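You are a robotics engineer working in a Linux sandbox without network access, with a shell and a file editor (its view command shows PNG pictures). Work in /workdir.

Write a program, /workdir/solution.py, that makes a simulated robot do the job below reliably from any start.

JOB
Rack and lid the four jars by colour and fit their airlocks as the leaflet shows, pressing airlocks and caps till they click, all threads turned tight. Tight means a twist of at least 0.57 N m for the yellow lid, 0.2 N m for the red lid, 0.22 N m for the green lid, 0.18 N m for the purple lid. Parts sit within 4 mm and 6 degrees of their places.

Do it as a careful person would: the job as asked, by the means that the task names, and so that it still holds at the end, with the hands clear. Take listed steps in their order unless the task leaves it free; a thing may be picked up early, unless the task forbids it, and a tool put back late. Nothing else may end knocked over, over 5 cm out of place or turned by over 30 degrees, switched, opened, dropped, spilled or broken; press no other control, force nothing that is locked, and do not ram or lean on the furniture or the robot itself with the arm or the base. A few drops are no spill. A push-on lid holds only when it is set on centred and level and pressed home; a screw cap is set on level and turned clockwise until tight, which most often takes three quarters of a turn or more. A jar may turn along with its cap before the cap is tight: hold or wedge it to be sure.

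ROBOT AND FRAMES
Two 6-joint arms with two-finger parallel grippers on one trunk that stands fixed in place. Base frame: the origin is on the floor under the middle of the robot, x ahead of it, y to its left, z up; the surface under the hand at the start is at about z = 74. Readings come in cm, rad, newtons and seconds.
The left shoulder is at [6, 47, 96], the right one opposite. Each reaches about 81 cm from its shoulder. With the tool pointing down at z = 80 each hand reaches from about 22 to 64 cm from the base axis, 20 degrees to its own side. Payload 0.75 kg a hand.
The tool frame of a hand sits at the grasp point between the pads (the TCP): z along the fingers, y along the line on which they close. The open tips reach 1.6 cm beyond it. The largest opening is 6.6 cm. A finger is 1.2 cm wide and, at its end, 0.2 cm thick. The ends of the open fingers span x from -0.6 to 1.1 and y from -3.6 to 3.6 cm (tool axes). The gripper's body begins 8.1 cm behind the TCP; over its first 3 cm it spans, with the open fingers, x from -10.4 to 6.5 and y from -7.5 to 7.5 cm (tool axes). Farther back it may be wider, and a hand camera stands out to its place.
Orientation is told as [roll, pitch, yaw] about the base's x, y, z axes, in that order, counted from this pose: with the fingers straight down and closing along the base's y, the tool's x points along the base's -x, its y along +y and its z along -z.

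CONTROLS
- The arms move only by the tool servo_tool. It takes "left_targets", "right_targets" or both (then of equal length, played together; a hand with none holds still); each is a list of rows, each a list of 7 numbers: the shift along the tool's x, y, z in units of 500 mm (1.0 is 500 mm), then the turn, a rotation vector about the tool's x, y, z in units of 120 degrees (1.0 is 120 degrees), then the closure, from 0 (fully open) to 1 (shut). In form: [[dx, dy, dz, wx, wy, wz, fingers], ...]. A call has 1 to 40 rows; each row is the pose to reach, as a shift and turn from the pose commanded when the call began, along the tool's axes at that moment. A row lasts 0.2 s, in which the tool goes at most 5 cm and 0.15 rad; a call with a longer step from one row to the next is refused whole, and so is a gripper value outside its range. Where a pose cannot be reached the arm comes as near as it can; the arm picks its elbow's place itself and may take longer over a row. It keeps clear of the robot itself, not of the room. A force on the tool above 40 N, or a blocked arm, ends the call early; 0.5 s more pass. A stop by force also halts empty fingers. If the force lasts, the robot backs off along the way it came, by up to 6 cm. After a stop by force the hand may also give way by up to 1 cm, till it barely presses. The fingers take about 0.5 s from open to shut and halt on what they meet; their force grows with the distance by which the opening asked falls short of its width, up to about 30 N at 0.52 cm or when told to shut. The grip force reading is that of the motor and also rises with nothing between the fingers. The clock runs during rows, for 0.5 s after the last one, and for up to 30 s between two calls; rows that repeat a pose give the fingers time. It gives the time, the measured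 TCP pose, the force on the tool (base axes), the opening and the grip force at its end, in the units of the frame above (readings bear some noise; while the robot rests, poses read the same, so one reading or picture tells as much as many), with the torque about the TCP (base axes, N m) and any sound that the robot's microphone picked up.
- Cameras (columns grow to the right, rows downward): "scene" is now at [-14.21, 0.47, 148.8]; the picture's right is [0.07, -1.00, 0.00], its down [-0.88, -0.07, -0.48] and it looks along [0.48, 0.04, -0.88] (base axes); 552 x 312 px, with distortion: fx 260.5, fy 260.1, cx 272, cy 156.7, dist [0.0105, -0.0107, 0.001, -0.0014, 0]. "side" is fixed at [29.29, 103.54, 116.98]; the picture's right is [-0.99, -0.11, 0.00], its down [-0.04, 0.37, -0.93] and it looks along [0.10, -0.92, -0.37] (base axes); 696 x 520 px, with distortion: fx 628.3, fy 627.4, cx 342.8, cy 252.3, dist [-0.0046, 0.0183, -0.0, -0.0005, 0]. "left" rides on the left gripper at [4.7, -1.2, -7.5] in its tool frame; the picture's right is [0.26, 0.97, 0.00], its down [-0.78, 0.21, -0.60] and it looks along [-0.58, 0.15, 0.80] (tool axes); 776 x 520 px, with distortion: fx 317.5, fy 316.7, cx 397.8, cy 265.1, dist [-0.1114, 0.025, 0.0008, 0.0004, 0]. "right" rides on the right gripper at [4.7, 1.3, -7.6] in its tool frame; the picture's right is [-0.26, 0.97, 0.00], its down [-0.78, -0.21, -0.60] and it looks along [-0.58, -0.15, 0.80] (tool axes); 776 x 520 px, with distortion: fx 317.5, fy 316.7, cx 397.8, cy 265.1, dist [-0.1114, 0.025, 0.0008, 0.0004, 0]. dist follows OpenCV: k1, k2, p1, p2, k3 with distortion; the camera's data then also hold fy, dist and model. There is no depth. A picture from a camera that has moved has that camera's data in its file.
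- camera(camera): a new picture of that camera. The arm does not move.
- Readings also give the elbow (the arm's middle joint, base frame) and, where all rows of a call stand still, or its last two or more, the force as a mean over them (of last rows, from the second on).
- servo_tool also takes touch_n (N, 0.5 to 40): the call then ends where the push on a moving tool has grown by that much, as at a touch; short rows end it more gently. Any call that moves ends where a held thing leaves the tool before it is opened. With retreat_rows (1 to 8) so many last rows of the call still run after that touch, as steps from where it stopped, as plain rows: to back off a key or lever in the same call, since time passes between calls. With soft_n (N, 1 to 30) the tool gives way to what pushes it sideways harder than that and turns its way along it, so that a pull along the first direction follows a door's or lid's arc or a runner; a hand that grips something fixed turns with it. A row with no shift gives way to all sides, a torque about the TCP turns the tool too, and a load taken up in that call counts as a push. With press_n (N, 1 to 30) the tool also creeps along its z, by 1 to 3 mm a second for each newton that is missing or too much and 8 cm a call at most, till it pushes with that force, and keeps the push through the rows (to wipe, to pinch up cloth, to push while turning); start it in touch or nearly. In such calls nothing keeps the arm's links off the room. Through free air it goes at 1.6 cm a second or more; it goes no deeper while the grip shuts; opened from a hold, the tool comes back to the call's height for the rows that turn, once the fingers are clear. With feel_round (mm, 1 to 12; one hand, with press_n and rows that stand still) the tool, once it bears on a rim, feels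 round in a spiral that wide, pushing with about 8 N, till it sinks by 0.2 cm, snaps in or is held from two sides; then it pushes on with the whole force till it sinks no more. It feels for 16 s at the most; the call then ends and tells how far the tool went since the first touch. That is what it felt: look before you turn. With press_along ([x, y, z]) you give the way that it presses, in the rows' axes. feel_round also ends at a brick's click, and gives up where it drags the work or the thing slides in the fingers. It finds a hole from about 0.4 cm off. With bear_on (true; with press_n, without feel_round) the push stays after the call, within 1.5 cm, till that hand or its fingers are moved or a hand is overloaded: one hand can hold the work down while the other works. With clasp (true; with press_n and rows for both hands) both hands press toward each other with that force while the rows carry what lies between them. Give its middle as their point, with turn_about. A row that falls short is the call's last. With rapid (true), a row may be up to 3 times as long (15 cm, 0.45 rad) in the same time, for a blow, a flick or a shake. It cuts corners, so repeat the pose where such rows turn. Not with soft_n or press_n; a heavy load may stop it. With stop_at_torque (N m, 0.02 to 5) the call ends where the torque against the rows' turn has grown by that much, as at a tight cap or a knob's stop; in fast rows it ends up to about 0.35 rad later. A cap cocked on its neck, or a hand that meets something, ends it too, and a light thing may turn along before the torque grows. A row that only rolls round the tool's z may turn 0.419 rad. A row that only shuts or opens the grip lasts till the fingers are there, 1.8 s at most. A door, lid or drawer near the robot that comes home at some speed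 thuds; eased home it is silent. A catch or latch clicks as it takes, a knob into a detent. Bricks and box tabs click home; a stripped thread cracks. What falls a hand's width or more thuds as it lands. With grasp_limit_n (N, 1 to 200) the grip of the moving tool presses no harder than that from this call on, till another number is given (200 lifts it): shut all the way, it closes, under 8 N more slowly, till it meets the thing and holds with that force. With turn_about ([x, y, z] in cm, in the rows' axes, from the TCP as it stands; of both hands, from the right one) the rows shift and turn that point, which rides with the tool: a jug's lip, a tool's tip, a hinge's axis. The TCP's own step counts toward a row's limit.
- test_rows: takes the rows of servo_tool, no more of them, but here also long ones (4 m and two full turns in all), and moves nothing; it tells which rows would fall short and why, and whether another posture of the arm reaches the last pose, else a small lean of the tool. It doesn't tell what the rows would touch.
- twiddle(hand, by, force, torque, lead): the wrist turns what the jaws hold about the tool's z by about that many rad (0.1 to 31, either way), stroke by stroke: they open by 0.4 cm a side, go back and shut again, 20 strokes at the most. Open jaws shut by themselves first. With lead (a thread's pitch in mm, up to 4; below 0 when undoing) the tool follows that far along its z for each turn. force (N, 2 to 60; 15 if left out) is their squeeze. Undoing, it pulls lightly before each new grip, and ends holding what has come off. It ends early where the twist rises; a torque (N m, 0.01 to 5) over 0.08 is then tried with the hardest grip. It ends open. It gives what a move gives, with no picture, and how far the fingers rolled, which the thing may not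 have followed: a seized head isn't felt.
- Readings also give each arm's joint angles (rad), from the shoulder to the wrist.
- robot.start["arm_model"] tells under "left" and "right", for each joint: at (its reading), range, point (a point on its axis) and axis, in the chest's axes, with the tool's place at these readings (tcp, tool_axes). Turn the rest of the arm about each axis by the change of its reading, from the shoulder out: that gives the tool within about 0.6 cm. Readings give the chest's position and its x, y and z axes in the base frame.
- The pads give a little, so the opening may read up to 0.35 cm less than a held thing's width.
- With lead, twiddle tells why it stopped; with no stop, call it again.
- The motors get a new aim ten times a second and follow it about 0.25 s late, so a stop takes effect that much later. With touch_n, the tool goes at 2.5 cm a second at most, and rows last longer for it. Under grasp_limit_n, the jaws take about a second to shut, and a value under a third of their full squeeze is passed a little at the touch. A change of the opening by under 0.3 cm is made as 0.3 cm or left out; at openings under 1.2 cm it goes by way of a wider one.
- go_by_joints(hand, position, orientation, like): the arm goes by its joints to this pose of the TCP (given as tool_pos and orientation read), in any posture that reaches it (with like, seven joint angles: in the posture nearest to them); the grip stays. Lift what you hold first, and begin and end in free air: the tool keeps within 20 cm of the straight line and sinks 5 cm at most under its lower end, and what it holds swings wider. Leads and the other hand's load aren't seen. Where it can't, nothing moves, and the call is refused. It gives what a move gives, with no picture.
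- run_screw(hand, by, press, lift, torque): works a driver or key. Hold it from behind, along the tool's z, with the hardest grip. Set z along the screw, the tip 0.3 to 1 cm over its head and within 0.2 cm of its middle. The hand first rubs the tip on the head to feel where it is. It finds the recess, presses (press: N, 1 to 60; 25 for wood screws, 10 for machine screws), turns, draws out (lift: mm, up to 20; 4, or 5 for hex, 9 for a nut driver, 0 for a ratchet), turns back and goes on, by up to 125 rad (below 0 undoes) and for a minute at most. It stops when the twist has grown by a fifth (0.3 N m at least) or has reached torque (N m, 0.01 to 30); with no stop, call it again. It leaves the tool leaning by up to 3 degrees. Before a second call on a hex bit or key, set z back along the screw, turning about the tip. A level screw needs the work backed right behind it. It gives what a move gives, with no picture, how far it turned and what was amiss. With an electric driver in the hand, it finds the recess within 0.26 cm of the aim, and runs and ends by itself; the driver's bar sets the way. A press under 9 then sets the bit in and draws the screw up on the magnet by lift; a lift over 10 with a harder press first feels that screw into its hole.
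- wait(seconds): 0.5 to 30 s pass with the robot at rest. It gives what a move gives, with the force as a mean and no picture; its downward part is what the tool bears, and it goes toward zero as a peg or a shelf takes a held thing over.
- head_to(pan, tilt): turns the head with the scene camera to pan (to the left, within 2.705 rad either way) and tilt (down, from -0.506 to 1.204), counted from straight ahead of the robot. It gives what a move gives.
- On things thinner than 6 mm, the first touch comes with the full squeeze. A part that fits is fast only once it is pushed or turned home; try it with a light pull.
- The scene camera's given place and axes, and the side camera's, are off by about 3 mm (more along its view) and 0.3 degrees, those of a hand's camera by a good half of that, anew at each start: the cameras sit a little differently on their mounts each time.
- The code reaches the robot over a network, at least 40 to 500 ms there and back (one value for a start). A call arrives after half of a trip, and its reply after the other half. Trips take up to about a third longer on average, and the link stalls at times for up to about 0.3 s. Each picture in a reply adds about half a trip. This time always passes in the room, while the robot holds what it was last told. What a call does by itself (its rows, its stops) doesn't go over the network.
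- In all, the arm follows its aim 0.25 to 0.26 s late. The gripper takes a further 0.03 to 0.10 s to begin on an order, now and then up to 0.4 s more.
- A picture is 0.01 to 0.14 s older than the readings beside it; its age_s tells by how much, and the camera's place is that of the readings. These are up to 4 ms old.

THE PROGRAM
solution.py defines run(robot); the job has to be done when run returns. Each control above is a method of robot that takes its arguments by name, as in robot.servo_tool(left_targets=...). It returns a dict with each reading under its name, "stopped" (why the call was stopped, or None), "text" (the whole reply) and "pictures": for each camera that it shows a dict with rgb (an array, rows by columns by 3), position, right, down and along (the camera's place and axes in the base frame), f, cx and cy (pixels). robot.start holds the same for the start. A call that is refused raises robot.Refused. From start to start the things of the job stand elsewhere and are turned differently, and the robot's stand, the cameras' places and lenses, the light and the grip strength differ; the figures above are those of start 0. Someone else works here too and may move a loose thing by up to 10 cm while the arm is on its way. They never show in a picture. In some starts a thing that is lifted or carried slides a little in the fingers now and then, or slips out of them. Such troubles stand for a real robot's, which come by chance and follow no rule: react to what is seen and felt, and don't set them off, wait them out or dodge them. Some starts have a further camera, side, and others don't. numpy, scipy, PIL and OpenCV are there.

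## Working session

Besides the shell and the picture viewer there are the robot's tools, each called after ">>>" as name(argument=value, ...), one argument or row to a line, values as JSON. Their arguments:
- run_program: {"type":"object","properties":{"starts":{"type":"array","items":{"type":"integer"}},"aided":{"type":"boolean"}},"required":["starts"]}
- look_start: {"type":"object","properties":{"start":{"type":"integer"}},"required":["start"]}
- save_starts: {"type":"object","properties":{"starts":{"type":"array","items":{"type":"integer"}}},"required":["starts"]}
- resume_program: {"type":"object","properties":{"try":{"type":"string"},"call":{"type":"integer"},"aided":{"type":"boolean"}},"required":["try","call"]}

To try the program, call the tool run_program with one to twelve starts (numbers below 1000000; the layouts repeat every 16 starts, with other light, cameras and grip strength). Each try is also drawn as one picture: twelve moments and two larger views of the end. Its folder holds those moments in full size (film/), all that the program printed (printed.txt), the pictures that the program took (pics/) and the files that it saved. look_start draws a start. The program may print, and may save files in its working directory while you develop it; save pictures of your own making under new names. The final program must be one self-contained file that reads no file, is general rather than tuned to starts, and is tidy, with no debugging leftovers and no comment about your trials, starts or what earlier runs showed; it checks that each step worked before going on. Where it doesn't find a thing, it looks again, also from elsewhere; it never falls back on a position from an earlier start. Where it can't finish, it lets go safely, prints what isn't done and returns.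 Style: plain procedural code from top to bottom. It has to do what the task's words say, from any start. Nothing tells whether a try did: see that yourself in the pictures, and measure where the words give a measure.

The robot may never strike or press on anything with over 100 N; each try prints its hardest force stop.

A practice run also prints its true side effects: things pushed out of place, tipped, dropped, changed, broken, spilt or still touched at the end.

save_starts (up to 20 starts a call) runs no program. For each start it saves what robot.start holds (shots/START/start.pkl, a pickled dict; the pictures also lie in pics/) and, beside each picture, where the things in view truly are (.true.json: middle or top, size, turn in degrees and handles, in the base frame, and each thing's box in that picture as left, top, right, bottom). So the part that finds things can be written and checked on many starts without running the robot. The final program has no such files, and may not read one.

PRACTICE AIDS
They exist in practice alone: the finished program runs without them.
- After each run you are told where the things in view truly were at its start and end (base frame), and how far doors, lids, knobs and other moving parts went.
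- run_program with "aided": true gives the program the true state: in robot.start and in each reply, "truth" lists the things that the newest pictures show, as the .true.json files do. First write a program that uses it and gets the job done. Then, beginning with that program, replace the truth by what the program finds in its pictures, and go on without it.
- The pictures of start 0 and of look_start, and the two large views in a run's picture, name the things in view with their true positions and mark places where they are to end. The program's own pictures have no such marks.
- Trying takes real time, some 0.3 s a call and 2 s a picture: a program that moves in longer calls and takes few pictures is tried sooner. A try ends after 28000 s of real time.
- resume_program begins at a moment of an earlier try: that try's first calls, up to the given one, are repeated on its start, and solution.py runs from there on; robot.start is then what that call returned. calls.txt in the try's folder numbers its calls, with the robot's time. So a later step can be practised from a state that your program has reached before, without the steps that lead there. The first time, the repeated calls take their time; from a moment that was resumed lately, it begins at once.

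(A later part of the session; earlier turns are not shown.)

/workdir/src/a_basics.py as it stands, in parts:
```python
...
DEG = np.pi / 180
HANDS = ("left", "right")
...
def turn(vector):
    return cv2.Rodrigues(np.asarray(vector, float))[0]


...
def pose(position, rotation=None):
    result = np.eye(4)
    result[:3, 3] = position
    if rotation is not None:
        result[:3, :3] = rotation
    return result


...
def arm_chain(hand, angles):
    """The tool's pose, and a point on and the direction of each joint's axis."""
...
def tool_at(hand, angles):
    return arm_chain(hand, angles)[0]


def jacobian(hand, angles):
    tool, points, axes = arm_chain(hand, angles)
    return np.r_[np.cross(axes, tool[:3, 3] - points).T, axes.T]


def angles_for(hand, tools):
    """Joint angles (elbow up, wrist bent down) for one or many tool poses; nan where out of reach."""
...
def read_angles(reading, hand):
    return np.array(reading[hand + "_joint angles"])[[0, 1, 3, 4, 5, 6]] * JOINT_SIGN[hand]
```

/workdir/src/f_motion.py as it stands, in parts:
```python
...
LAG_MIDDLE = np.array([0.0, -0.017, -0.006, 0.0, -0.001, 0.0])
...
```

```bash
cd /workdir && cat src/f_motion.py src/x_dev.py ex/e1.py; cat dev.py
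```

```text
# ---------------------------------------------------------------- moving
# The soft joints rest short of their command: by LAG_MIDDLE, and by LAG_SPAN against their last motion.

LAG_MIDDLE = np.array([0.0, -0.017, -0.006, 0.0, -0.001, 0.0])
LAG_SPAN = np.array([0.003, 0.014, 0.006, 0.0025, 0.004, 0.0035])
FULL_OPENING = 6.6


def goal_angles(hand, tools):
    """The true joint angles at which the hand truly has these poses."""
    return angles_for(hand, inverse(base_error(hand)) @ tools)


def commands_along(hand, path):
    """Joint commands that lead the soft arm along a path of true joint angles."""
    last = ARM[hand]["angles"]
    side = np.clip((ARM[hand]["command"] - last - LAG_MIDDLE) / LAG_SPAN, -1, 1)
    commands = []
    for angles in path:
        motor = angles - joint_error(hand, angles)
        side = np.clip(side + (motor - last) / 0.0015, -1, 1)
        commands.append(motor + LAG_MIDDLE + side * LAG_SPAN)
        last = motor
    return commands


def send_rows(hand_poses, **options):
    """One servo call through commanded poses, for one hand or both."""
    targets = {}
    for hand, frames in hand_poses.items():
        start = inverse(tool_at(hand, ARM[hand]["command"]))
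        steps = [start @ frame for frame in frames]
        targets[hand + "_targets"] = [[float(v) for v in (*step[:3, 3] / 50, *turn_vector(step[:3, :3]) / (120 * DEG),
                                                          ARM[hand]["closure"])] for step in steps]
    reading = ROBOT["robot"].servo_tool(**targets, **options)
    ROBOT["heard"] += reading["text"]
    take_reading(reading)
    return reading


def follow(paths, rest=1, **options):
    """Leads the hands along paths of true joint angles. False if the move was stopped."""
    count = max(len(path) for path in paths.values()) + rest
    paths = {hand: list(path) + [path[-1]] * (count - len(path)) for hand, path in paths.items()}
    commands = {hand: commands_along(hand, path) for hand, path in paths.items()}
    before = {hand: ARM[hand]["angles"] for hand in paths}
    for rows in np.array_split(np.arange(count), -(-count // 22)):
        reading = send_rows({hand: [tool_at(hand, commands[hand][i]) for i in rows] for hand in paths}, **options)
        for hand in paths:
            ARM[hand]["command"] = commands[hand][rows[-1]]
        if reading["stopped"]:
            for hand in paths:
                ARM[hand].update(command=ARM[hand]["angles"] + LAG_MIDDLE, in_step=False)
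            return False
    for hand, path in paths.items():
        arm = ARM[hand]
        miss = true_angles(hand) - path[-1]
        moved = abs(arm["angles"] - before[hand]) > 0.004
        arm["command"] = arm["command"] + miss * moved * (0.5 if arm["in_step"] else 1.0)
        arm["in_step"] = True
    return True


def line_poses(start, end, speed):
    """Poses along a straight line at about this many cm a second."""
    step = step_between(start, end)
    count = int(max(norm(step[:3]) / (0.2 * speed), norm(step[3:]) / min(0.1, 0.025 * speed))) + 1
    return np.array([nudged(start, step * (i + 1) / count) for i in range(count)])


def go_straight(hand, goal, speed=10.0, rest=1, **options):
    return follow({hand: goal_angles(hand, line_poses(ARM[hand]["tool"], goal, speed))}, rest, **options)


def settle(hand, goal, within=0.08, tries=4):
    """Repeats small corrections till the hand rests at the goal."""
    for _ in range(tries):
        miss = step_between(ARM[hand]["tool"], goal)
        if norm(miss[:3] * [1, 1, 0.5]) < within and norm(miss[3:]) < 0.15 * within:
            break
        go_straight(hand, goal, 3.0)


def set_opening(hand, opening, **options):
    ARM[hand]["closure"] = float(np.clip(1 - opening / FULL_OPENING, 0, 1))
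    return send_rows({hand: [tool_at(hand, ARM[hand]["command"])]}, **options)


def joint_path(hand, start, end, speed=17.0):
    probes = [tool_at(hand, start + (end - start) * s) for s in np.linspace(0, 1, 7)]
    steps = np.array([step_between(a, b) for a, b in zip(probes, probes[1:])])
    count = int(6 * max(norm(steps[:, :3]).max() / (0.2 * speed), norm(steps[:, 3:]).max() / 0.11)) + 1
    return [start + (end - start) * (i + 1) / count for i in range(count)]


import pickle, time, types, traceback
np.set_printoptions(precision=2, suppress=True, linewidth=190)
LOG = []
def logged(robot):
    def slim(r):
        r = dict(r)
        r["pictures"] = {c: dict(p, rgb=cv2.imencode(".png", p["rgb"], [cv2.IMWRITE_PNG_COMPRESSION, 1])[1]) for c, p in r.get("pictures", {}).items()}
        return r
    def wrap(name):
        def call(**kw):
            r = getattr(robot, name)(**kw)
            LOG.append((name, kw, slim(r)))
            return r
        return call
    LOG.append(("start", {}, slim(robot.start)))
    return types.SimpleNamespace(start=robot.start, Refused=robot.Refused, **{n: wrap(n) for n in ("servo_tool", "camera", "head_to", "wait", "twiddle", "test_rows", "go_by_joints")})
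def extra(r):
    return [l for l in r["text"].split("\n") if not l.startswith(("t:", "left_", "right_", "chest", "head pan", "left joints", "right joints"))]
def truth(name):
    return [t for t in ROBOT["reading"]["truth"] if t["name"] == name]
def say(tag, hand, name=None):
    r = ROBOT["reading"]
    print(len(LOG) - 1, tag, ARM[hand]["tool"][:3, 3], "F", r[hand + "_ft_force"], "T", r[hand + "_wrist_torque"], "w", r[hand + "_grip_width"], r[hand + "_finger_force"], r["stopped"], extra(r),
          *([(t["centre"], t["yaw"], t["tilt"]) for t in truth(name)] if name else []))
def aided_things():
    n = 0
    for t in ROBOT["reading"]["truth"]:
        w = t["name"].split(); k = w[-1]; n += 1
        if t["tilt"]: continue
        th = add_thing("rack" if k == "rack" else w[0] + " " + k if k in ("jar", "lid") else f"{k} {n}", k, w[0])
        set_thing(th, pose(t["centre"], turn([0, 0, t["yaw"] * DEG * (k == "rack")])), spread(0.05, 0.01, 0.001, 0.01))
def down(p, yaw=0, tilt=0):
    return pose(p, turn([0, 0, yaw * DEG]) @ turn([0, -tilt * DEG, 0]) @ TOOL_DOWN)
def jgo(goals):
    return follow({h: joint_path(h, true_angles(h), goal_angles(h, g)) for h, g in goals.items()}, 2)
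def dlook(h, first=False):
    v = take_view(h)
    if first: align_roughly(v)
    correct_belief(v, known_things(), (14, 8, 4, 3) if first else (8, 4, 3))
    return v
def run(robot):
    try:
        experiment(logged(robot))
    except Exception:
        print(traceback.format_exc()[-1500:])
    pickle.dump(LOG, open("log.pkl", "wb"))
def calib(robot):
    begin(robot); aided_things()
    dlook("left", True); dlook("right", True)
    for a, b in ((down([33, 30, 95], -70, 20), down([36, -12, 95], 70, 20)), (down([40, 38, 95], 50, 0), down([42, -15, 96], -50, 0)), (down([40, 27, 94], -10, 0), down([38, -8, 94], 10, 0))):
        jgo({"left": a, "right": b}); dlook("left", True); dlook("right", True)
    for h in HANDS: print(h, BELIEF["errors"][SLOTS[h]][OFFSETS] / DEG, BELIEF["errors"][SLOTS[h]][BASE], BELIEF["errors"][SLOTS[h]][MOUNT])
def experiment(robot):
    calib(robot); h = "left"
    jgo({"right": down([30, -30, 100], 30)})
    rack = THINGS["rack"]; jar = THINGS["yellow jar"]; N = "yellow banded jar"
    g = down(jar["pose"][:3, 3] + [0, 0, 5.6], 0)
    jgo({h: shifted(g, 4 * UP)}); dlook(h)
    for k in range(5):
        go_straight(h, shifted(g, 3 * UP), 3); print("miss", step_between(shifted(g, 3 * UP), ARM[h]["tool"]) * [1, 1, 1, 57, 57, 57])
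    go_straight(h, g, 4); say("at", h, N)
    set_opening(h, 0); say("grip", h, N); set_thing(jar, jar["pose"], spread(.2, .2, .03), h)
    go_straight(h, shifted(g, 6 * UP), 6); say("lift", h, N); dlook(h); print(jar["pose"][:3, 3], jar["pose"][:3, 2])
    seat = to_outer(rack["pose"], [-13.5, .6, 1.8 + 5.5])
    def tool_for(thing, p):
        return pose(p, turn_onto(thing["pose"][:3, 2], UP) @ thing["pose"][:3, :3]) @ inverse(thing["local"])
    go_straight(h, tool_for(jar, seat + 3 * UP), 8); go_straight(h, tool_for(jar, seat + 1.2 * UP), 4); dlook(h)
    settle(h, tool_for(jar, seat + .6 * UP)); say("over", h, N); print(seat, jar["pose"][:3, 3]); take_view("scene")
    go_straight(h, tool_for(jar, seat - 4 * UP), 2.5, touch_n=6); say("in", h, N)
    take_reading(robot.wait(seconds=1)); say("wait", h, N)
    send_rows({h: [tool_at(h, ARM[h]["command"])] * 3}); say("zero", h, N)
    send_rows({h: [tool_at(h, ARM[h]["command"])] * 8}, press_n=5); say("press", h, N); dlook(h)
    ARM[h].update(command=ARM[h]["angles"] + LAG_MIDDLE)
    for k in range(3):
        c = tool_at(h, ARM[h]["command"]); send_rows({h: [c @ pose([0, 0, 0], turn([0, 0, .1 * min(i + 1, 4)])) for i in range(6)]}); ARM[h]["command"][5] += .4; say("twist", h, N)
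    set_opening(h, 6.6); say("open", h, N); set_thing(jar, jar["pose"], spread(.2, .2, .02), "rack")
    go_straight(h, shifted(ARM[h]["tool"], 6 * UP)); say("up", h, "jar rack"); dlook(h); print(jar["pose"][:3, 3])
    robot.camera(camera="side")
    # lid
    lid = THINGS["yellow lid"]; N = "yellow lid"; g = down(lid["pose"][:3, 3] + [0, 0, 1.1], 60)
    jgo({h: shifted(g, 15 * UP)}); go_straight(h, shifted(g, 4 * UP)); dlook(h); settle(h, shifted(g, 3 * UP)); go_straight(h, g, 4); say("at", h, N)
    set_opening(h, 0); say("grip", h, N); set_thing(lid, lid["pose"], spread(.2, .2, .05), h)
    go_straight(h, shifted(g, 15 * UP), 8); say("lift", h, N); dlook(h); print(lid["local"][:3, 2:].T)
    top = to_outer(jar["pose"], [0, 0, 5.5 + .95])
    go_straight(h, tool_for(lid, top + 3 * UP)); dlook(h); top = to_outer(jar["pose"], [0, 0, 5.5 + .95]); go_straight(h, tool_for(lid, top + 1 * UP), 4); settle(h, tool_for(lid, top + .5 * UP)); say("over", h, N); dlook(h); robot.camera(camera="side")
    send_rows({h: [tool_at(h, ARM[h]["command"])] * 10}, press_n=4); say("press", h, N); take_view(h); robot.camera(camera="side")
    for k in range(7):
        c = tool_at(h, ARM[h]["command"]); send_rows({h: [c @ pose([0, 0, 0], turn([0, 0, .125 * min(i + 1, 4)])) for i in range(6)]}, press_n=4); say("twist %.2f" % ARM[h]["angles"][5], h, N); print("     ", [(t["centre"], t["yaw"]) for t in truth("yellow banded jar") + truth("jar rack")])
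    take_view(h); robot.camera(camera="side")
    set_opening(h, 6.6); ARM[h].update(command=ARM[h]["angles"] + LAG_MIDDLE, in_step=False); say("open", h, N); set_thing(lid, lid["pose"], spread(.2, .2, .02), "yellow jar")
    go_straight(h, shifted(ARM[h]["tool"], 8 * UP)); say("up", h, N); jgo({h: down([35, 45, 100])})
    # drag the rack
    h = "right"; N = "jar rack"; p = to_outer(rack["pose"], [13.5, .6, 1.8]); set_opening(h, 0)
    jgo({h: down(p + 12 * UP, 30, 0)}); go_straight(h, down(p + 0 * UP, 30)); say("in hole", h, N)
    for k in range(5):
        go_straight(h, down(p + [-1.2 * (k + 1), 0, 0], 30), 3); say("drag", h, N)
    go_straight(h, shifted(ARM[h]["tool"], [1, 0, 8]))
"""offline helpers"""
import glob,pickle,sys,json,time
import numpy as np, cv2
np.set_printoptions(precision=2,suppress=True,linewidth=190)
for _f in sorted(glob.glob('/workdir/src/[a-j]_*.py')): exec(compile(open(_f).read(),_f,'exec'),globals())
def from_truth(T):
    out=[]
    for i,t in enumerate(T):
        w=t['name'].split();k=w[-1]
        R=turn([0,0,t['yaw']*DEG]) if k=='rack' else np.eye(3)
        out.append({'name':f'{k}{i}','kind':k,'colour':w[0],'pose':pose(t['centre'],R),'tilt':t['tilt']})
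    return out
def draw(view,things,scene=None,sc=2,mask=True):
    im=cv2.resize(view['rgb'].astype(np.uint8),None,fx=sc,fy=sc,interpolation=cv2.INTER_CUBIC)
    if mask:
        cs,_=cv2.findContours(cv2.resize(view['hidden'],None,fx=sc,fy=sc),cv2.RETR_LIST,cv2.CHAIN_APPROX_NONE);cv2.drawContours(im,cs,-1,(90,90,255),1)
    for t in things:
        e=visible_edges(view,t,scene if scene is not None else things)
        if not len(e['pixels']): continue
        search_edges(view,e,t['colour'],3);g=agreement(e['offset'],e['score'],np.zeros(len(e['pixels'])),1.2).max(1)
        for p,a in zip(e['pixels'],g): cv2.circle(im,tuple((((p+.5)*sc-.5)*16).astype(int)),16,(0,255,255) if a>.3 else (255,0,255),-1,cv2.LINE_AA,4)
    return im
def show(ims,cols=2,name='a'):
    h=max(i.shape[0] for i in ims);w=max(i.shape[1] for i in ims);W=np.zeros((h*((len(ims)+cols-1)//cols),w*min(cols,len(ims)),3),np.uint8)
    for k,i in enumerate(ims): W[k//cols*h:k//cols*h+i.shape[0],k%cols*w:k%cols*w+i.shape[1]]=i
    cv2.imwrite(f'/workdir/v/{name}.png',W[...,::-1])
```

View /workdir/start0/pics/000_side.png

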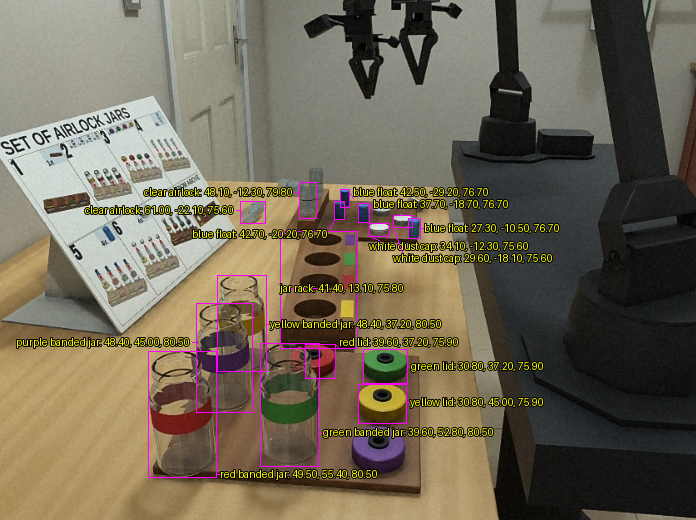

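```bash
cd /workdir && ls runs/005_start0/pics | grep png; ./mont.py a 1 2.4 shots/0/pics/000_scene.png; cat mont.py lst.py
```

```text
000_left.png
000_right.png
000_scene.png
000_side.png
001_left.png
002_right.png
005_left.png
006_right.png
009_left.png
010_right.png
012_left.png
014_right.png
018_left.png
029_left.png
032_left.png
036_scene.png
042_left.png
050_left.png
051_side.png
057_left.png
067_left.png
069_left.png
076_left.png
078_side.png
080_left.png
081_side.png
092_left.png
093_side.png
#!/usr/bin/env python3
"""mont.py out cols scale file[:x0,y0,x1,y1] ..."""
import sys
from PIL import Image, ImageDraw
out,cols,sc=sys.argv[1],int(sys.argv[2]),float(sys.argv[3])
ims=[]
for f in sys.argv[4:]:
    n,_,c=f.partition(':')
    im=Image.open(n).convert('RGB')
    if c: im=im.crop(tuple(map(int,c.split(','))))
    im=im.resize((int(im.size[0]*sc),int(im.size[1]*sc)),Image.LANCZOS)
    d=ImageDraw.Draw(im); t=n.split('/')[-1][:-4]; d.rectangle((0,0,6*len(t)+4,12),fill=(0,0,0)); d.text((2,0),t,fill=(255,255,0))
    ims.append(im)
w=max(i.size[0] for i in ims);h=max(i.size[1] for i in ims)
W=Image.new('RGB',(w*min(cols,len(ims)),h*((len(ims)+cols-1)//cols)))
for k,i in enumerate(ims): W.paste(i,((k%cols)*w,(k//cols)*h))
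W.save('/workdir/v/'+out+'.png')
import json,glob,sys,pickle
for s in map(int,sys.argv[1:]):
    T={}
    for f in glob.glob(f'shots/{s}/pics/*.true.json'):
        for t in json.load(open(f))['things']:
            T[(t['name'],tuple(t['centre']))]=t
    st=pickle.load(open(f'shots/{s}/start.pkl','rb'))
    print('== start',s,list(st['pictures']),st['left_tool_pos'],st['right_tool_pos'],st['chest position'],st['chest axes'][0],st['head pan, tilt'],st['arm_model']['left']['point'][1], st['pictures']['scene']['position'],[ (c,p['f'],p['rgb'].shape) for c,p in st['pictures'].items()])
    for k in sorted(T):
        t=T[k]; print('  ',t['name'],t['centre'],t['size'],t['yaw'],t['tilt'],t['foot_top_z'],{a:b for a,b in t.items() if a not in('name','centre','size','yaw','tilt','foot_top_z','box')} or '')
```

View /workdir/v/a.png

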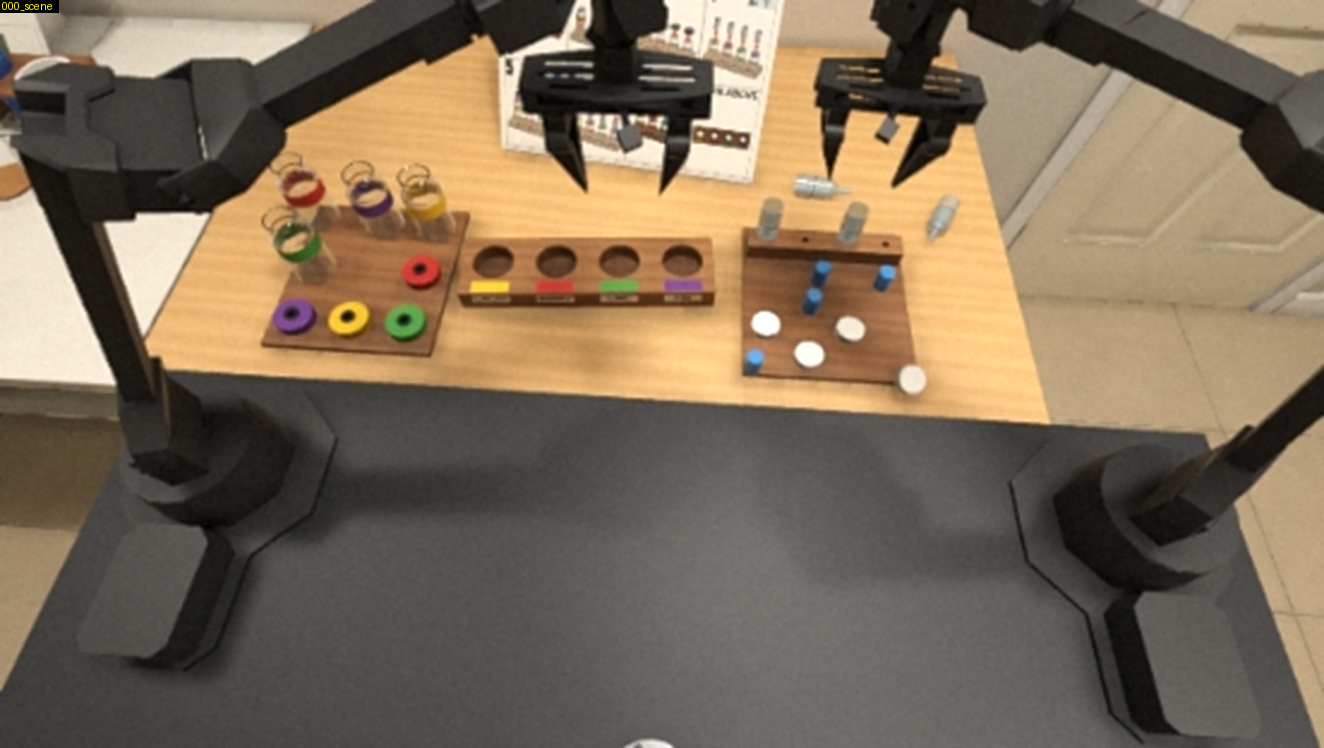

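```bash
cd /workdir && P=runs/005_start0/pics; ./mont.py a 4 2.4 $P/051_side.png:250,190,390,370 $P/078_side.png:250,190,390,370 $P/081_side.png:250,190,390,370 $P/093_side.png:250,190,390,370; ./mont.py b 2 0.85 $P/050_left.png $P/069_left.png $P/076_left.png $P/092_left.png
```

```text
(no output)
```

View /workdir/v/a.png

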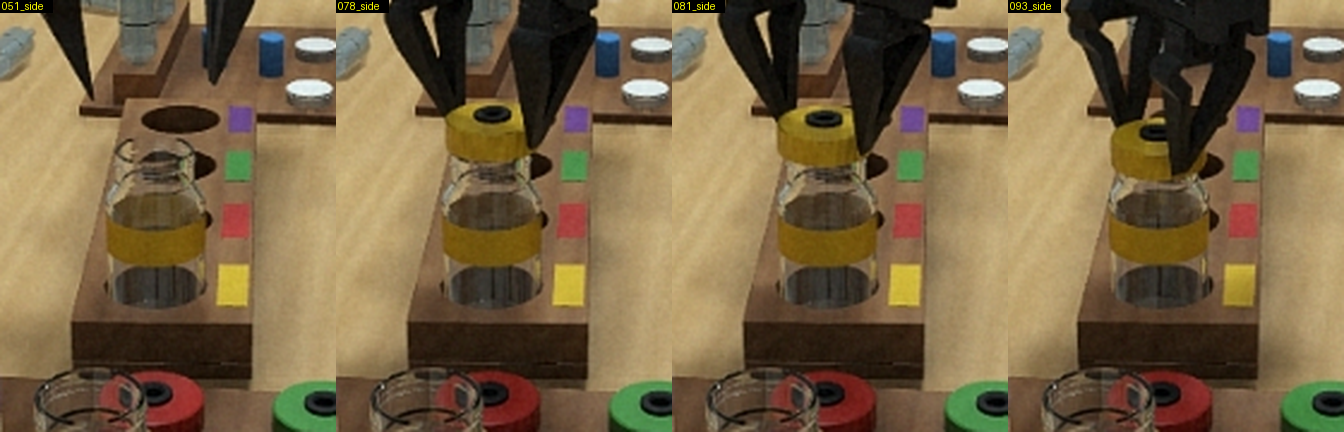

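View /workdir/v/b.png

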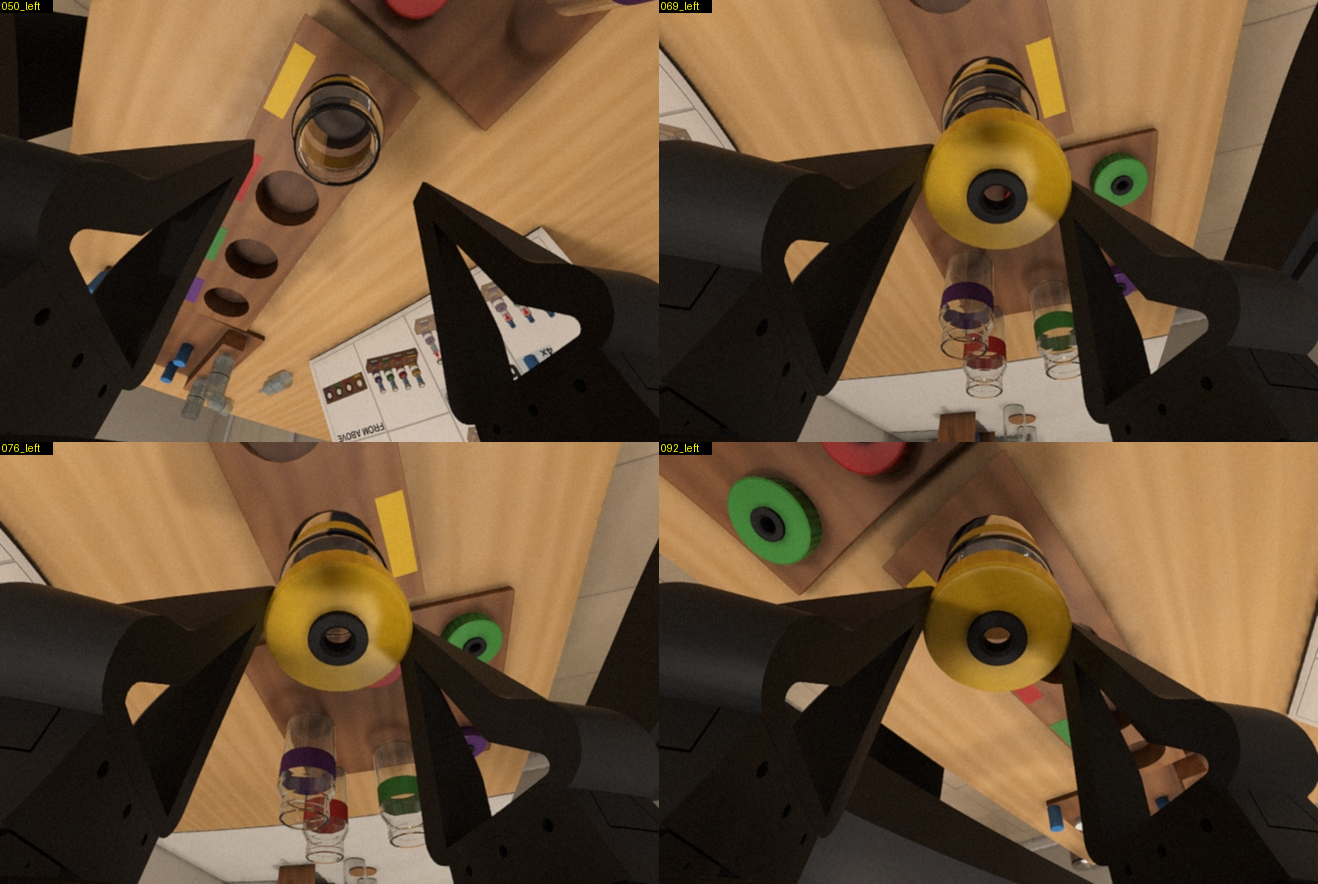

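```bash
cd /workdir && cat > t10.py <<'E'
from dev import *
np.set_printoptions(precision=3)
L=pickle.load(open('runs/005_start0/log.pkl','rb'))
print(L[20][2]['text'])
st=L[0][2]
rows=[]
for h in HANDS:
    cmd=tool_at(h,read_angles(st,h)+LAG_MIDDLE)
    for i,(n,kw,r) in enumerate(L[1:],1):
        if n!='servo_tool': continue
        if h+'_targets' in kw:
            if r['stopped']: break
            t=np.array(kw[h+'_targets'][-1]); cmd=cmd@pose(t[:3]*50,turn(t[3:6]*120*DEG))
            q=read_angles(r,h); qc=angles_for(h,cmd); J=jacobian(h,q)
            tau=J[:3].T@np.array(r[h+'_ft_force'])/100+J[3:].T@np.array(r[h+'_wrist_torque'])
            print(h,i,(qc-q)*1000,tau,r[h+'_ft_force'])
E
python3 t10.py
```

```text
t: 32.5
left_tool_pos: [48.62, 37.11, 86.05]
left_orientation: [0.026, 0.005, -0.021]
left_ft_force: [3.3, 0.2, 6.1]
left_wrist_torque: [0.01, 0.33, 0.04]
left_grip_width: 6.59
left_finger_force: 0.0
left_joint angles: [0.239, 0.429, 0.0, 1.658, -0.026, 1.066, 0.23]
left_elbow: [23.4, 42.8, 120.8]
right_tool_pos: [30.39, -30.17, 99.79]
right_orientation: [-0.063, -0.01, 0.571]
right_ft_force: [4.9, 5.4, -0.2]
right_wrist_torque: [-0.06, -0.01, -0.01]
right_grip_width: 6.59
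right_finger_force: 0.1
right_joint angles: [0.646, -0.187, 0.0, 1.988, -0.065, 1.337, 0.091]
right_elbow: [6.2, -46.8, 126.61]
left joints allow a turn about the tool's z of: [3.142, -2.793]
chest position: [0.0, 0.0, 96.0]
chest axes: [[1.0, 0.0, 0.0], [0.0, 1.0, 0.0], [0.0, 0.0, 1.0]]
head pan, tilt: [0.073, 1.072]
left 3 [ -1.758 -18.967  -4.473  -3.636  -8.652  -1.28 ] [ 0.043  0.201 -4.183 -0.395 -2.336  0.038] [12.5, -7.2, 0.0]
left 6 [  3.403  -0.757 -11.686  -1.014  -0.763  -1.597] [-0.022  0.896  4.816 -0.192  2.424 -0.009] [-13.6, 3.6, -3.0]
left 9 [ -3.703   4.583 -21.737  -4.202  -0.07    1.985] [0.513 1.088 4.812 0.244 2.493 0.008] [-11.7, 8.4, -2.8]
left 13 [  5.257  -0.748 -11.484  -4.044  -5.177   1.361] [-0.157  1.145  4.965 -0.     3.029  0.029] [-14.8, 3.2, -0.5]
left 15 [ 2.375  1.8   -2.776  2.628 -3.65  -0.757] [-0.302 -2.243 -2.234 -0.128 -0.328 -0.011] [3.2, -1.5, 5.4]
left 16 [ 2.375 -2.981 -2.764  2.785  1.018 -3.865] [-0.118 -0.598  1.081 -0.128  0.772 -0.007] [-5.5, 1.0, 1.5]
left 17 [ -0.793 -33.071  -3.451   0.856  -2.053   0.724] [ 0.186  0.841 -2.513 -0.031 -1.97  -0.052] [10.8, -2.2, -3.2]
left 18 [ -0.816 -31.075  -8.949  -0.157  -0.165   3.301] [ 0.422  1.104 -1.541  0.208 -1.321 -0.022] [8.3, -1.0, -3.1]
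left 19 [  0.159 -31.066 -11.443  -5.094   8.221   3.909] [-0.236  1.397 -1.225 -0.166 -1.731 -0.018] [6.6, -2.1, -5.1]
left 20 [-0.891 -5.316  5.87  -1.233 -5.472  3.118] [ 0.452 -2.661 -2.354  0.123 -0.292 -0.032] [3.3, 0.2, 6.1]
left 21 [-2.891 -5.316  1.87  -3.233 -4.472  2.118] [ 0.488 -2.697 -0.677  0.367  0.54   0.065] [-3.0, 2.0, 6.6]
left 22 [ -3.569 -41.773 -18.496  -2.268   2.828  -3.068] [-0.001  4.192  2.415  0.038 -0.481  0.029] [0.4, 0.0, -10.5]
left 24 [ -2.249 -41.806   0.168  -0.044  -6.144  -5.292] [ 0.084  0.209 -4.924  0.226 -3.279  0.072] [15.7, -8.6, -1.8]
left 25 [ 2.878 -6.201  3.18   1.202 -4.899  2.65 ] [ 0.063 -2.131 -2.026 -0.051 -0.148 -0.011] [2.3, -1.2, 5.7]
left 27 [ 3.491 -6.692 -0.337 -1.163  1.123  3.127] [-0.258 -0.522  0.396 -0.145  0.265  0.005] [-2.8, 0.9, 1.0]
left 28 [ 1.491 -6.322 -0.309 -2.792  7.294  1.125] [-0.239 -1.451 -1.855 -0.087 -0.899 -0.038] [2.0, -1.9, 2.2]
right 3 [  0.683 -41.852   2.531   6.119  -6.018 -13.981] [-0.551 -0.35  -4.569  0.04  -2.697  0.043] [10.9, 10.9, 0.7]
right 6 [ -2.722  -5.475 -20.033  -3.154   8.373   3.767] [ 0.658  1.621  5.029  0.437  3.088 -0.019] [-13.7, -10.3, -3.8]
right 9 [  4.654  -6.454 -17.269  -1.67    3.446  -2.985] [-0.792  1.001  4.007 -0.099  3.116  0.052] [-8.1, -11.9, -0.8]
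right 12 [ -8.825 -29.958  -2.827  -0.763  -0.48   -7.822] [ 0.258 -0.11  -3.66  -0.041 -2.022  0.01 ] [9.0, 7.4, 2.9]
right 79 [ -4.825 -24.958  -7.827  -3.763   5.52   -5.822] [ 0.351 -0.564 -2.347  0.195 -0.843 -0.01 ] [4.1, 4.3, 3.8]
```

```bash
cd /workdir && cat > t10.py <<'E'
from dev import *
np.set_printoptions(precision=3)
L=pickle.load(open('runs/005_start0/log.pkl','rb'))
st=L[0][2]
X=[];Y=[]
for h in HANDS:
    cmd=tool_at(h,read_angles(st,h)+LAG_MIDDLE)
    for i,(n,kw,r) in enumerate(L[1:],1):
        if n!='servo_tool': continue
        if h+'_targets' in kw:
            if r['stopped']: break
            t=np.array(kw[h+'_targets'][-1]); cmd=cmd@pose(t[:3]*50,turn(t[3:6]*120*DEG))
            q=read_angles(r,h); qc=angles_for(h,cmd); tool,P,A=arm_chain(h,q)
            tau=np.cross(A,P[4]-P)@np.array(r[h+'_ft_force'])/100+A@np.array(r[h+'_wrist_torque'])
            print(h,i,(qc-q)*1000,tau)
E
python3 t10.py; python3 - <<'E'
import pickle
L=pickle.load(open('/workdir/runs/004_start0/log.pkl','rb'))
for l in L[:6]: print(l[0],[ (type(x),list(x)[:30] if isinstance(x,dict) else '') for x in l[1:]])
L=pickle.load(open('/workdir/runs/003_start0/log.pkl','rb'))
print([l[0] for l in L])
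E
```

```text
left 3 [ -1.758 -18.967  -4.473  -3.636  -8.652  -1.28 ] [-0.536  2.916 -1.468  0.125  0.378  0.038]
left 6 [  3.403  -0.757 -11.686  -1.014  -0.763  -1.597] [-0.102 -1.901  2.019 -0.094 -0.373 -0.009]
left 9 [ -3.703   4.583 -21.737  -4.202  -0.07    1.985] [ 0.436 -1.768  1.956  0.072 -0.366  0.008]
left 13 [  5.257  -0.748 -11.484  -4.044  -5.177   1.361] [-0.23  -1.877  1.943  0.114  0.007  0.029]
left 15 [ 2.375  1.8   -2.776  2.628 -3.65  -0.757] [-0.287 -1.562 -1.553 -0.031  0.354 -0.011]
left 16 [ 2.375 -2.981 -2.764  2.785  1.018 -3.865] [-0.145 -1.718 -0.038 -0.063 -0.347 -0.007]
left 17 [ -0.793 -33.071  -3.451   0.856  -2.053   0.724] [ 0.244  3.054 -0.3   -0.116  0.243 -0.052]
left 18 [ -0.816 -31.075  -8.949  -0.157  -0.165   3.301] [ 0.466  2.767  0.122  0.024  0.34  -0.022]
left 19 [  0.159 -31.066 -11.443  -5.094   8.221   3.909] [-0.2    2.789  0.167 -0.07  -0.337 -0.018]
left 20 [-0.891 -5.316  5.87  -1.233 -5.472  3.118] [ 0.469 -2.044 -1.736 -0.079  0.323 -0.032]
left 21 [-2.891 -5.316  1.87  -3.233 -4.472  2.118] [ 0.475 -3.392 -1.372  0.131 -0.159  0.065]
left 22 [ -3.569 -41.773 -18.496  -2.268   2.828  -3.068] [ 0.002  4.337  2.561  0.071 -0.335  0.029]
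left 24 [ -2.249 -41.806   0.168  -0.044  -6.144  -5.292] [ 0.151  3.793 -1.339  0.108  0.306  0.072]
left 25 [ 2.878 -6.201  3.18   1.202 -4.899  2.65 ] [ 0.073 -1.636 -1.53  -0.098  0.347 -0.011]
left 27 [ 3.491 -6.692 -0.337 -1.163  1.123  3.127] [-0.272 -1.1   -0.182 -0.029 -0.312  0.005]
left 28 [ 1.491 -6.322 -0.309 -2.792  7.294  1.125] [-0.232 -0.927 -1.331  0.015 -0.373 -0.038]
right 3 [  0.683 -41.852   2.531   6.119  -6.018 -13.981] [-0.262  2.619 -1.6    0.034  0.288  0.043]
right 6 [ -2.722  -5.475 -20.033  -3.154   8.373   3.767] [ 0.887 -1.777  1.63   0.005 -0.313 -0.019]
right 9 [  4.654  -6.454 -17.269  -1.67    3.446  -2.985] [-0.59  -1.859  1.146  0.06   0.247  0.052]
right 12 [ -8.825 -29.958  -2.827  -0.763  -0.48   -7.822] [ 0.108  2.213 -1.336 -0.062  0.307  0.01 ]
right 79 [ -4.825 -24.958  -7.827  -3.763   5.52   -5.822] [ 0.278  0.612 -1.172  0.067  0.337 -0.01 ]
start [(<class 'dict'>, ['stopped', 'text', 't', 'left_tool_pos', 'left_orientation', 'left_ft_force', 'left_wrist_torque', 'left_grip_width', 'left_finger_force', 'left_joint angles', 'left_elbow', 'right_tool_pos', 'right_orientation', 'right_ft_force', 'right_wrist_torque', 'right_grip_width', 'right_finger_force', 'right_joint angles', 'right_elbow', 'chest position', 'chest axes', 'head pan, tilt', 'truth', 'pictures', 'arm_model']), (<class 'NoneType'>, '')]
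move [(<class 'dict'>, ['stopped', 'text', 't', 'left_tool_pos', 'left_orientation', 'left_ft_force', 'left_wrist_torque', 'left_grip_width', 'left_finger_force', 'left_joint angles', 'left_elbow', 'right_tool_pos', 'right_orientation', 'right_ft_force', 'right_wrist_torque', 'right_grip_width', 'right_finger_force', 'right_joint angles', 'right_elbow', 'chest position', 'chest axes', 'head pan, tilt', 'truth', 'pictures']), (<class 'dict'>, ['left', 'right'])]
scene [(<class 'dict'>, ['stopped', 'text', 'taken', 'truth', 'pictures']), (<class 'dict'>, ['stopped', 'text', 't', 'left_tool_pos', 'left_orientation', 'left_ft_force', 'left_wrist_torque', 'left_grip_width', 'left_finger_force', 'left_joint angles', 'left_elbow', 'right_tool_pos', 'right_orientation', 'right_ft_force', 'right_wrist_torque', 'right_grip_width', 'right_finger_force', 'right_joint angles', 'right_elbow', 'chest position', 'chest axes', 'head pan, tilt', 'truth', 'pictures'])]
side [(<class 'dict'>, ['stopped', 'text', 'taken', 'truth', 'pictures']), (<class 'dict'>, ['stopped', 'text', 't', 'left_tool_pos', 'left_orientation', 'left_ft_force', 'left_wrist_torque', 'left_grip_width', 'left_finger_force', 'left_joint angles', 'left_elbow', 'right_tool_pos', 'right_orientation', 'right_ft_force', 'right_wrist_torque', 'right_grip_width', 'right_finger_force', 'right_joint angles', 'right_elbow', 'chest position', 'chest axes', 'head pan, tilt', 'truth', 'pictures'])]
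move [(<class 'dict'>, ['stopped', 'text', 't', 'left_tool_pos', 'left_orientation', 'left_ft_force', 'left_mean force', 'left_wrist_torque', 'left_grip_width', 'left_finger_force', 'left_joint angles', 'left_elbow', 'right_tool_pos', 'right_orientation', 'right_ft_force', 'right_mean force', 'right_wrist_torque', 'right_grip_width', 'right_finger_force', 'right_joint angles', 'right_elbow', "left joints allow a turn about the tool's z of", "right joints allow a turn about the tool's z of", 'chest position', 'chest axes', 'head pan, tilt', 'truth', 'pictures']), (<class 'dict'>, ['left', 'right'])]
left [(<class 'dict'>, ['stopped', 'text', 'taken', 'truth', 'pictures']), (<class 'dict'>, ['stopped', 'text', 't', 'left_tool_pos', 'left_orientation', 'left_ft_force', 'left_mean force', 'left_wrist_torque', 'left_grip_width', 'left_finger_force', 'left_joint angles', 'left_elbow', 'right_tool_pos', 'right_orientation', 'right_ft_force', 'right_mean force', 'right_wrist_torque', 'right_grip_width', 'right_finger_force', 'right_joint angles', 'right_elbow', "left joints allow a turn about the tool's z of", "right joints allow a turn about the tool's z of", 'chest position', 'chest axes', 'head pan, tilt', 'truth', 'pictures'])]
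['start', 'move', 'head', 'scene', 'move', 'left', 'right', 'move', 'left', 'right', 'move', 'left', 'right', 'move', 'move', 'left', 'right', 'move', 'left', 'right', 'move', 'left', 'right', 'scene', 'side', 'move', 'left', 'right', 'side']
```

```bash
cd /workdir && python3 - <<'E'
from dev import *
np.set_printoptions(precision=3)
L=pickle.load(open('runs/005_start0/log.pkl','rb'))
for i,(n,kw,r) in enumerate(L):
    if 'right_tool_pos' in r and i>=12: print(i,n,r['t'],r['right_tool_pos'],(read_angles(r,'right')-read_angles(L[12][2],'right'))*1000,r['right_ft_force'],len(kw.get('left_targets',[])))
E
```

```text
12 servo_tool 21.4 [30.45, -30.11, 99.82] [0. 0. 0. 0. 0. 0.] [9.0, 7.4, 2.9] 0
13 servo_tool 23.7 [30.43, -30.13, 99.8] [ 0.  0.  1.  1. -2.  0.] [7.9, 7.3, 1.8] 7
15 servo_tool 25.7 [30.42, -30.15, 99.8] [ 0.  0.  3.  1. -2.  0.] [7.3, 6.5, 0.7] 3
16 servo_tool 27.0 [30.41, -30.16, 99.8] [ 0. -2.  3.  1. -2.  0.] [8.0, 5.8, 0.4] 2
17 servo_tool 28.2 [30.4, -30.15, 99.78] [-2. -2.  3.  1. -2.  0.] [6.8, 5.5, 0.5] 2
18 servo_tool 29.4 [30.4, -30.15, 99.78] [-2. -2.  3.  1. -2.  0.] [7.0, 6.8, -0.8] 2
19 servo_tool 30.6 [30.39, -30.16, 99.78] [-2. -2.  5.  1. -2.  0.] [6.4, 6.0, 0.0] 2
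20 servo_tool 32.5 [30.39, -30.17, 99.79] [-2. -4.  5.  1. -2.  0.] [4.9, 5.4, -0.2] 5
21 servo_tool 34.2 [30.38, -30.18, 99.8] [-2. -4.  5.  1. -2.  0.] [5.9, 3.9, -1.0] 1
22 servo_tool 36.5 [30.37, -30.18, 99.81] [-2. -4.  5.  1. -2.  0.] [5.2, 3.7, -0.5] 7
24 servo_tool 39.8 [30.37, -30.19, 99.83] [-2. -5.  5.  1. -2.  0.] [4.4, 4.3, -0.8] 9
25 servo_tool 41.4 [30.38, -30.19, 99.84] [-2. -5.  5.  1. -2.  0.] [4.7, 3.9, -1.1] 4
27 servo_tool 43.4 [30.37, -30.2, 99.85] [-2. -7.  5.  1. -2.  0.] [4.4, 3.6, -0.8] 3
28 servo_tool 44.7 [30.37, -30.2, 99.85] [-2. -7.  5.  1. -2.  0.] [3.8, 3.3, -0.8] 2
30 servo_tool 47.9 [30.37, -30.2, 99.88] [-2. -7.  5.  1. -2. -2.] [-2.9, -1.4, -1.8] 11
31 wait 49.8 [30.37, -30.2, 99.88] [-2. -7.  5.  1. -2. -2.] [-2.8, -0.9, -0.6] 0
32 servo_tool 51.2 [30.37, -30.19, 99.88] [-2. -7.  5.  3. -2. -2.] [-0.6, -1.3, -0.5] 3
33 servo_tool 53.6 [30.37, -30.19, 99.89] [-2. -7.  5.  3. -2. -2.] [-1.9, 0.1, -1.0] 8
35 servo_tool 56.3 [30.38, -30.19, 99.89] [-2. -7.  5.  3. -2. -2.] [-0.9, -0.3, -0.4] 6
36 servo_tool 58.3 [30.38, -30.19, 99.89] [-4. -7.  5.  3. -2. -2.] [-0.7, -0.8, -0.1] 6
37 servo_tool 60.4 [30.38, -30.19, 99.89] [-4. -7.  5.  3. -2. -2.] [-1.6, -0.7, -0.2] 6
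38 servo_tool 62.4 [30.38, -30.19, 99.89] [-4. -7.  5.  3. -2. -2.] [-0.5, -0.8, -1.2] 1
39 servo_tool 64.2 [30.38, -30.19, 99.89] [-4. -7.  5.  3. -2. -2.] [-0.6, -0.8, 0.1] 5
42 servo_tool 68.6 [30.38, -30.19, 99.89] [-4. -7.  5.  3. -2. -2.] [-1.0, -0.7, -0.1] 12
43 servo_tool 71.7 [30.38, -30.19, 99.89] [-4. -7.  5.  3. -2. -2.] [-1.7, 0.4, -1.1] 11
44 servo_tool 73.9 [30.38, -30.19, 99.89] [-4. -7.  5.  3. -2. -2.] [-0.9, -0.5, -0.7] 7
46 servo_tool 76.2 [30.38, -30.19, 99.88] [-4. -5.  5.  3. -2. -2.] [-0.2, -0.9, 0.2] 4
47 servo_tool 77.4 [30.38, -30.19, 99.88] [-4. -5.  5.  3. -2. -2.] [-0.7, -0.4, 0.6] 2
48 servo_tool 78.6 [30.38, -30.19, 99.88] [-4. -5.  5.  3. -2. -2.] [-1.0, -0.4, 0.6] 2
49 servo_tool 79.8 [30.38, -30.19, 99.88] [-4. -5.  5.  3. -2. -2.] [-0.6, 0.2, -0.1] 2
50 servo_tool 81.7 [30.38, -30.19, 99.88] [-4. -5.  5.  3. -2. -2.] [-0.6, -0.7, -0.5] 5
51 servo_tool 83.4 [30.38, -30.19, 99.88] [-4. -5.  5.  3. -2. -2.] [0.5, -0.6, 0.7] 1
52 servo_tool 86.5 [30.38, -30.18, 99.88] [-4. -5.  5.  3. -2. -2.] [0.2, -1.0, 0.3] 11
54 servo_tool 90.4 [30.38, -30.18, 99.88] [-4. -5.  5.  3. -2. -2.] [-1.7, -0.2, -0.2] 12
56 servo_tool 92.7 [30.38, -30.18, 99.87] [-4. -5.  5.  3. -2. -2.] [-0.1, 0.1, -0.9] 4
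57 servo_tool 93.9 [30.38, -30.18, 99.87] [-4. -5.  5.  3. -2. -2.] [-0.1, 0.0, 0.8] 2
58 servo_tool 95.1 [30.38, -30.18, 99.87] [-4. -5.  5.  3.  0. -2.] [-0.2, -0.6, 0.1] 2
59 servo_tool 96.3 [30.38, -30.18, 99.87] [-4. -5.  5.  3.  0. -2.] [0.0, -0.3, 0.1] 2
60 servo_tool 97.6 [30.38, -30.18, 99.87] [-4. -5.  5.  3.  0. -2.] [-0.2, -0.4, 0.3] 2
63 servo_tool 101.6 [30.38, -30.18, 99.87] [-4. -5.  5.  3.  0. -2.] [0.6, 0.4, 0.9] 10
66 servo_tool 104.7 [30.37, -30.18, 99.87] [-4. -5.  5.  3.  0. -2.] [-0.5, 0.0, 0.1] 6
67 servo_tool 106.7 [30.37, -30.18, 99.87] [-4. -5.  5.  3.  0. -2.] [0.0, 0.6, 0.2] 6
68 servo_tool 108.7 [30.37, -30.18, 99.87] [-4. -5.  5.  3.  0. -2.] [0.3, -0.7, -0.4] 6
69 servo_tool 110.8 [30.37, -30.18, 99.87] [-4. -5.  5.  3.  0. -2.] [0.1, 0.2, -0.2] 6
70 servo_tool 112.8 [30.37, -30.18, 99.86] [-4. -5.  5.  3.  0. -2.] [-1.0, 0.3, -0.4] 6
71 servo_tool 114.8 [30.37, -30.18, 99.86] [-4. -5.  5.  3.  0. -2.] [-0.1, 1.5, -0.2] 6
72 servo_tool 116.9 [30.37, -30.18, 99.86] [-4. -5.  5.  3.  0. -2.] [0.3, 0.5, 0.4] 6
75 servo_tool 120.0 [30.37, -30.18, 99.86] [-4. -5.  5.  3.  0. -2.] [0.2, 0.3, -0.9] 1
76 servo_tool 122.1 [30.37, -30.18, 99.86] [-4. -5.  5.  3.  0. -2.] [0.2, -0.7, 0.2] 6
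77 servo_tool 125.5 [30.37, -30.18, 99.86] [-4. -5.  5.  3.  0. -2.] [0.2, -0.7, -0.4] 13
78 servo_tool 128.8 [30.37, -30.18, 99.86] [-4. -5.  5.  3.  0. -2.] [-0.7, 0.1, 0.0] 12
79 servo_tool 130.2 [30.43, -30.16, 99.85] [-4. -5.  5.  3. -6. -2.] [4.1, 4.3, 3.8] 0
```

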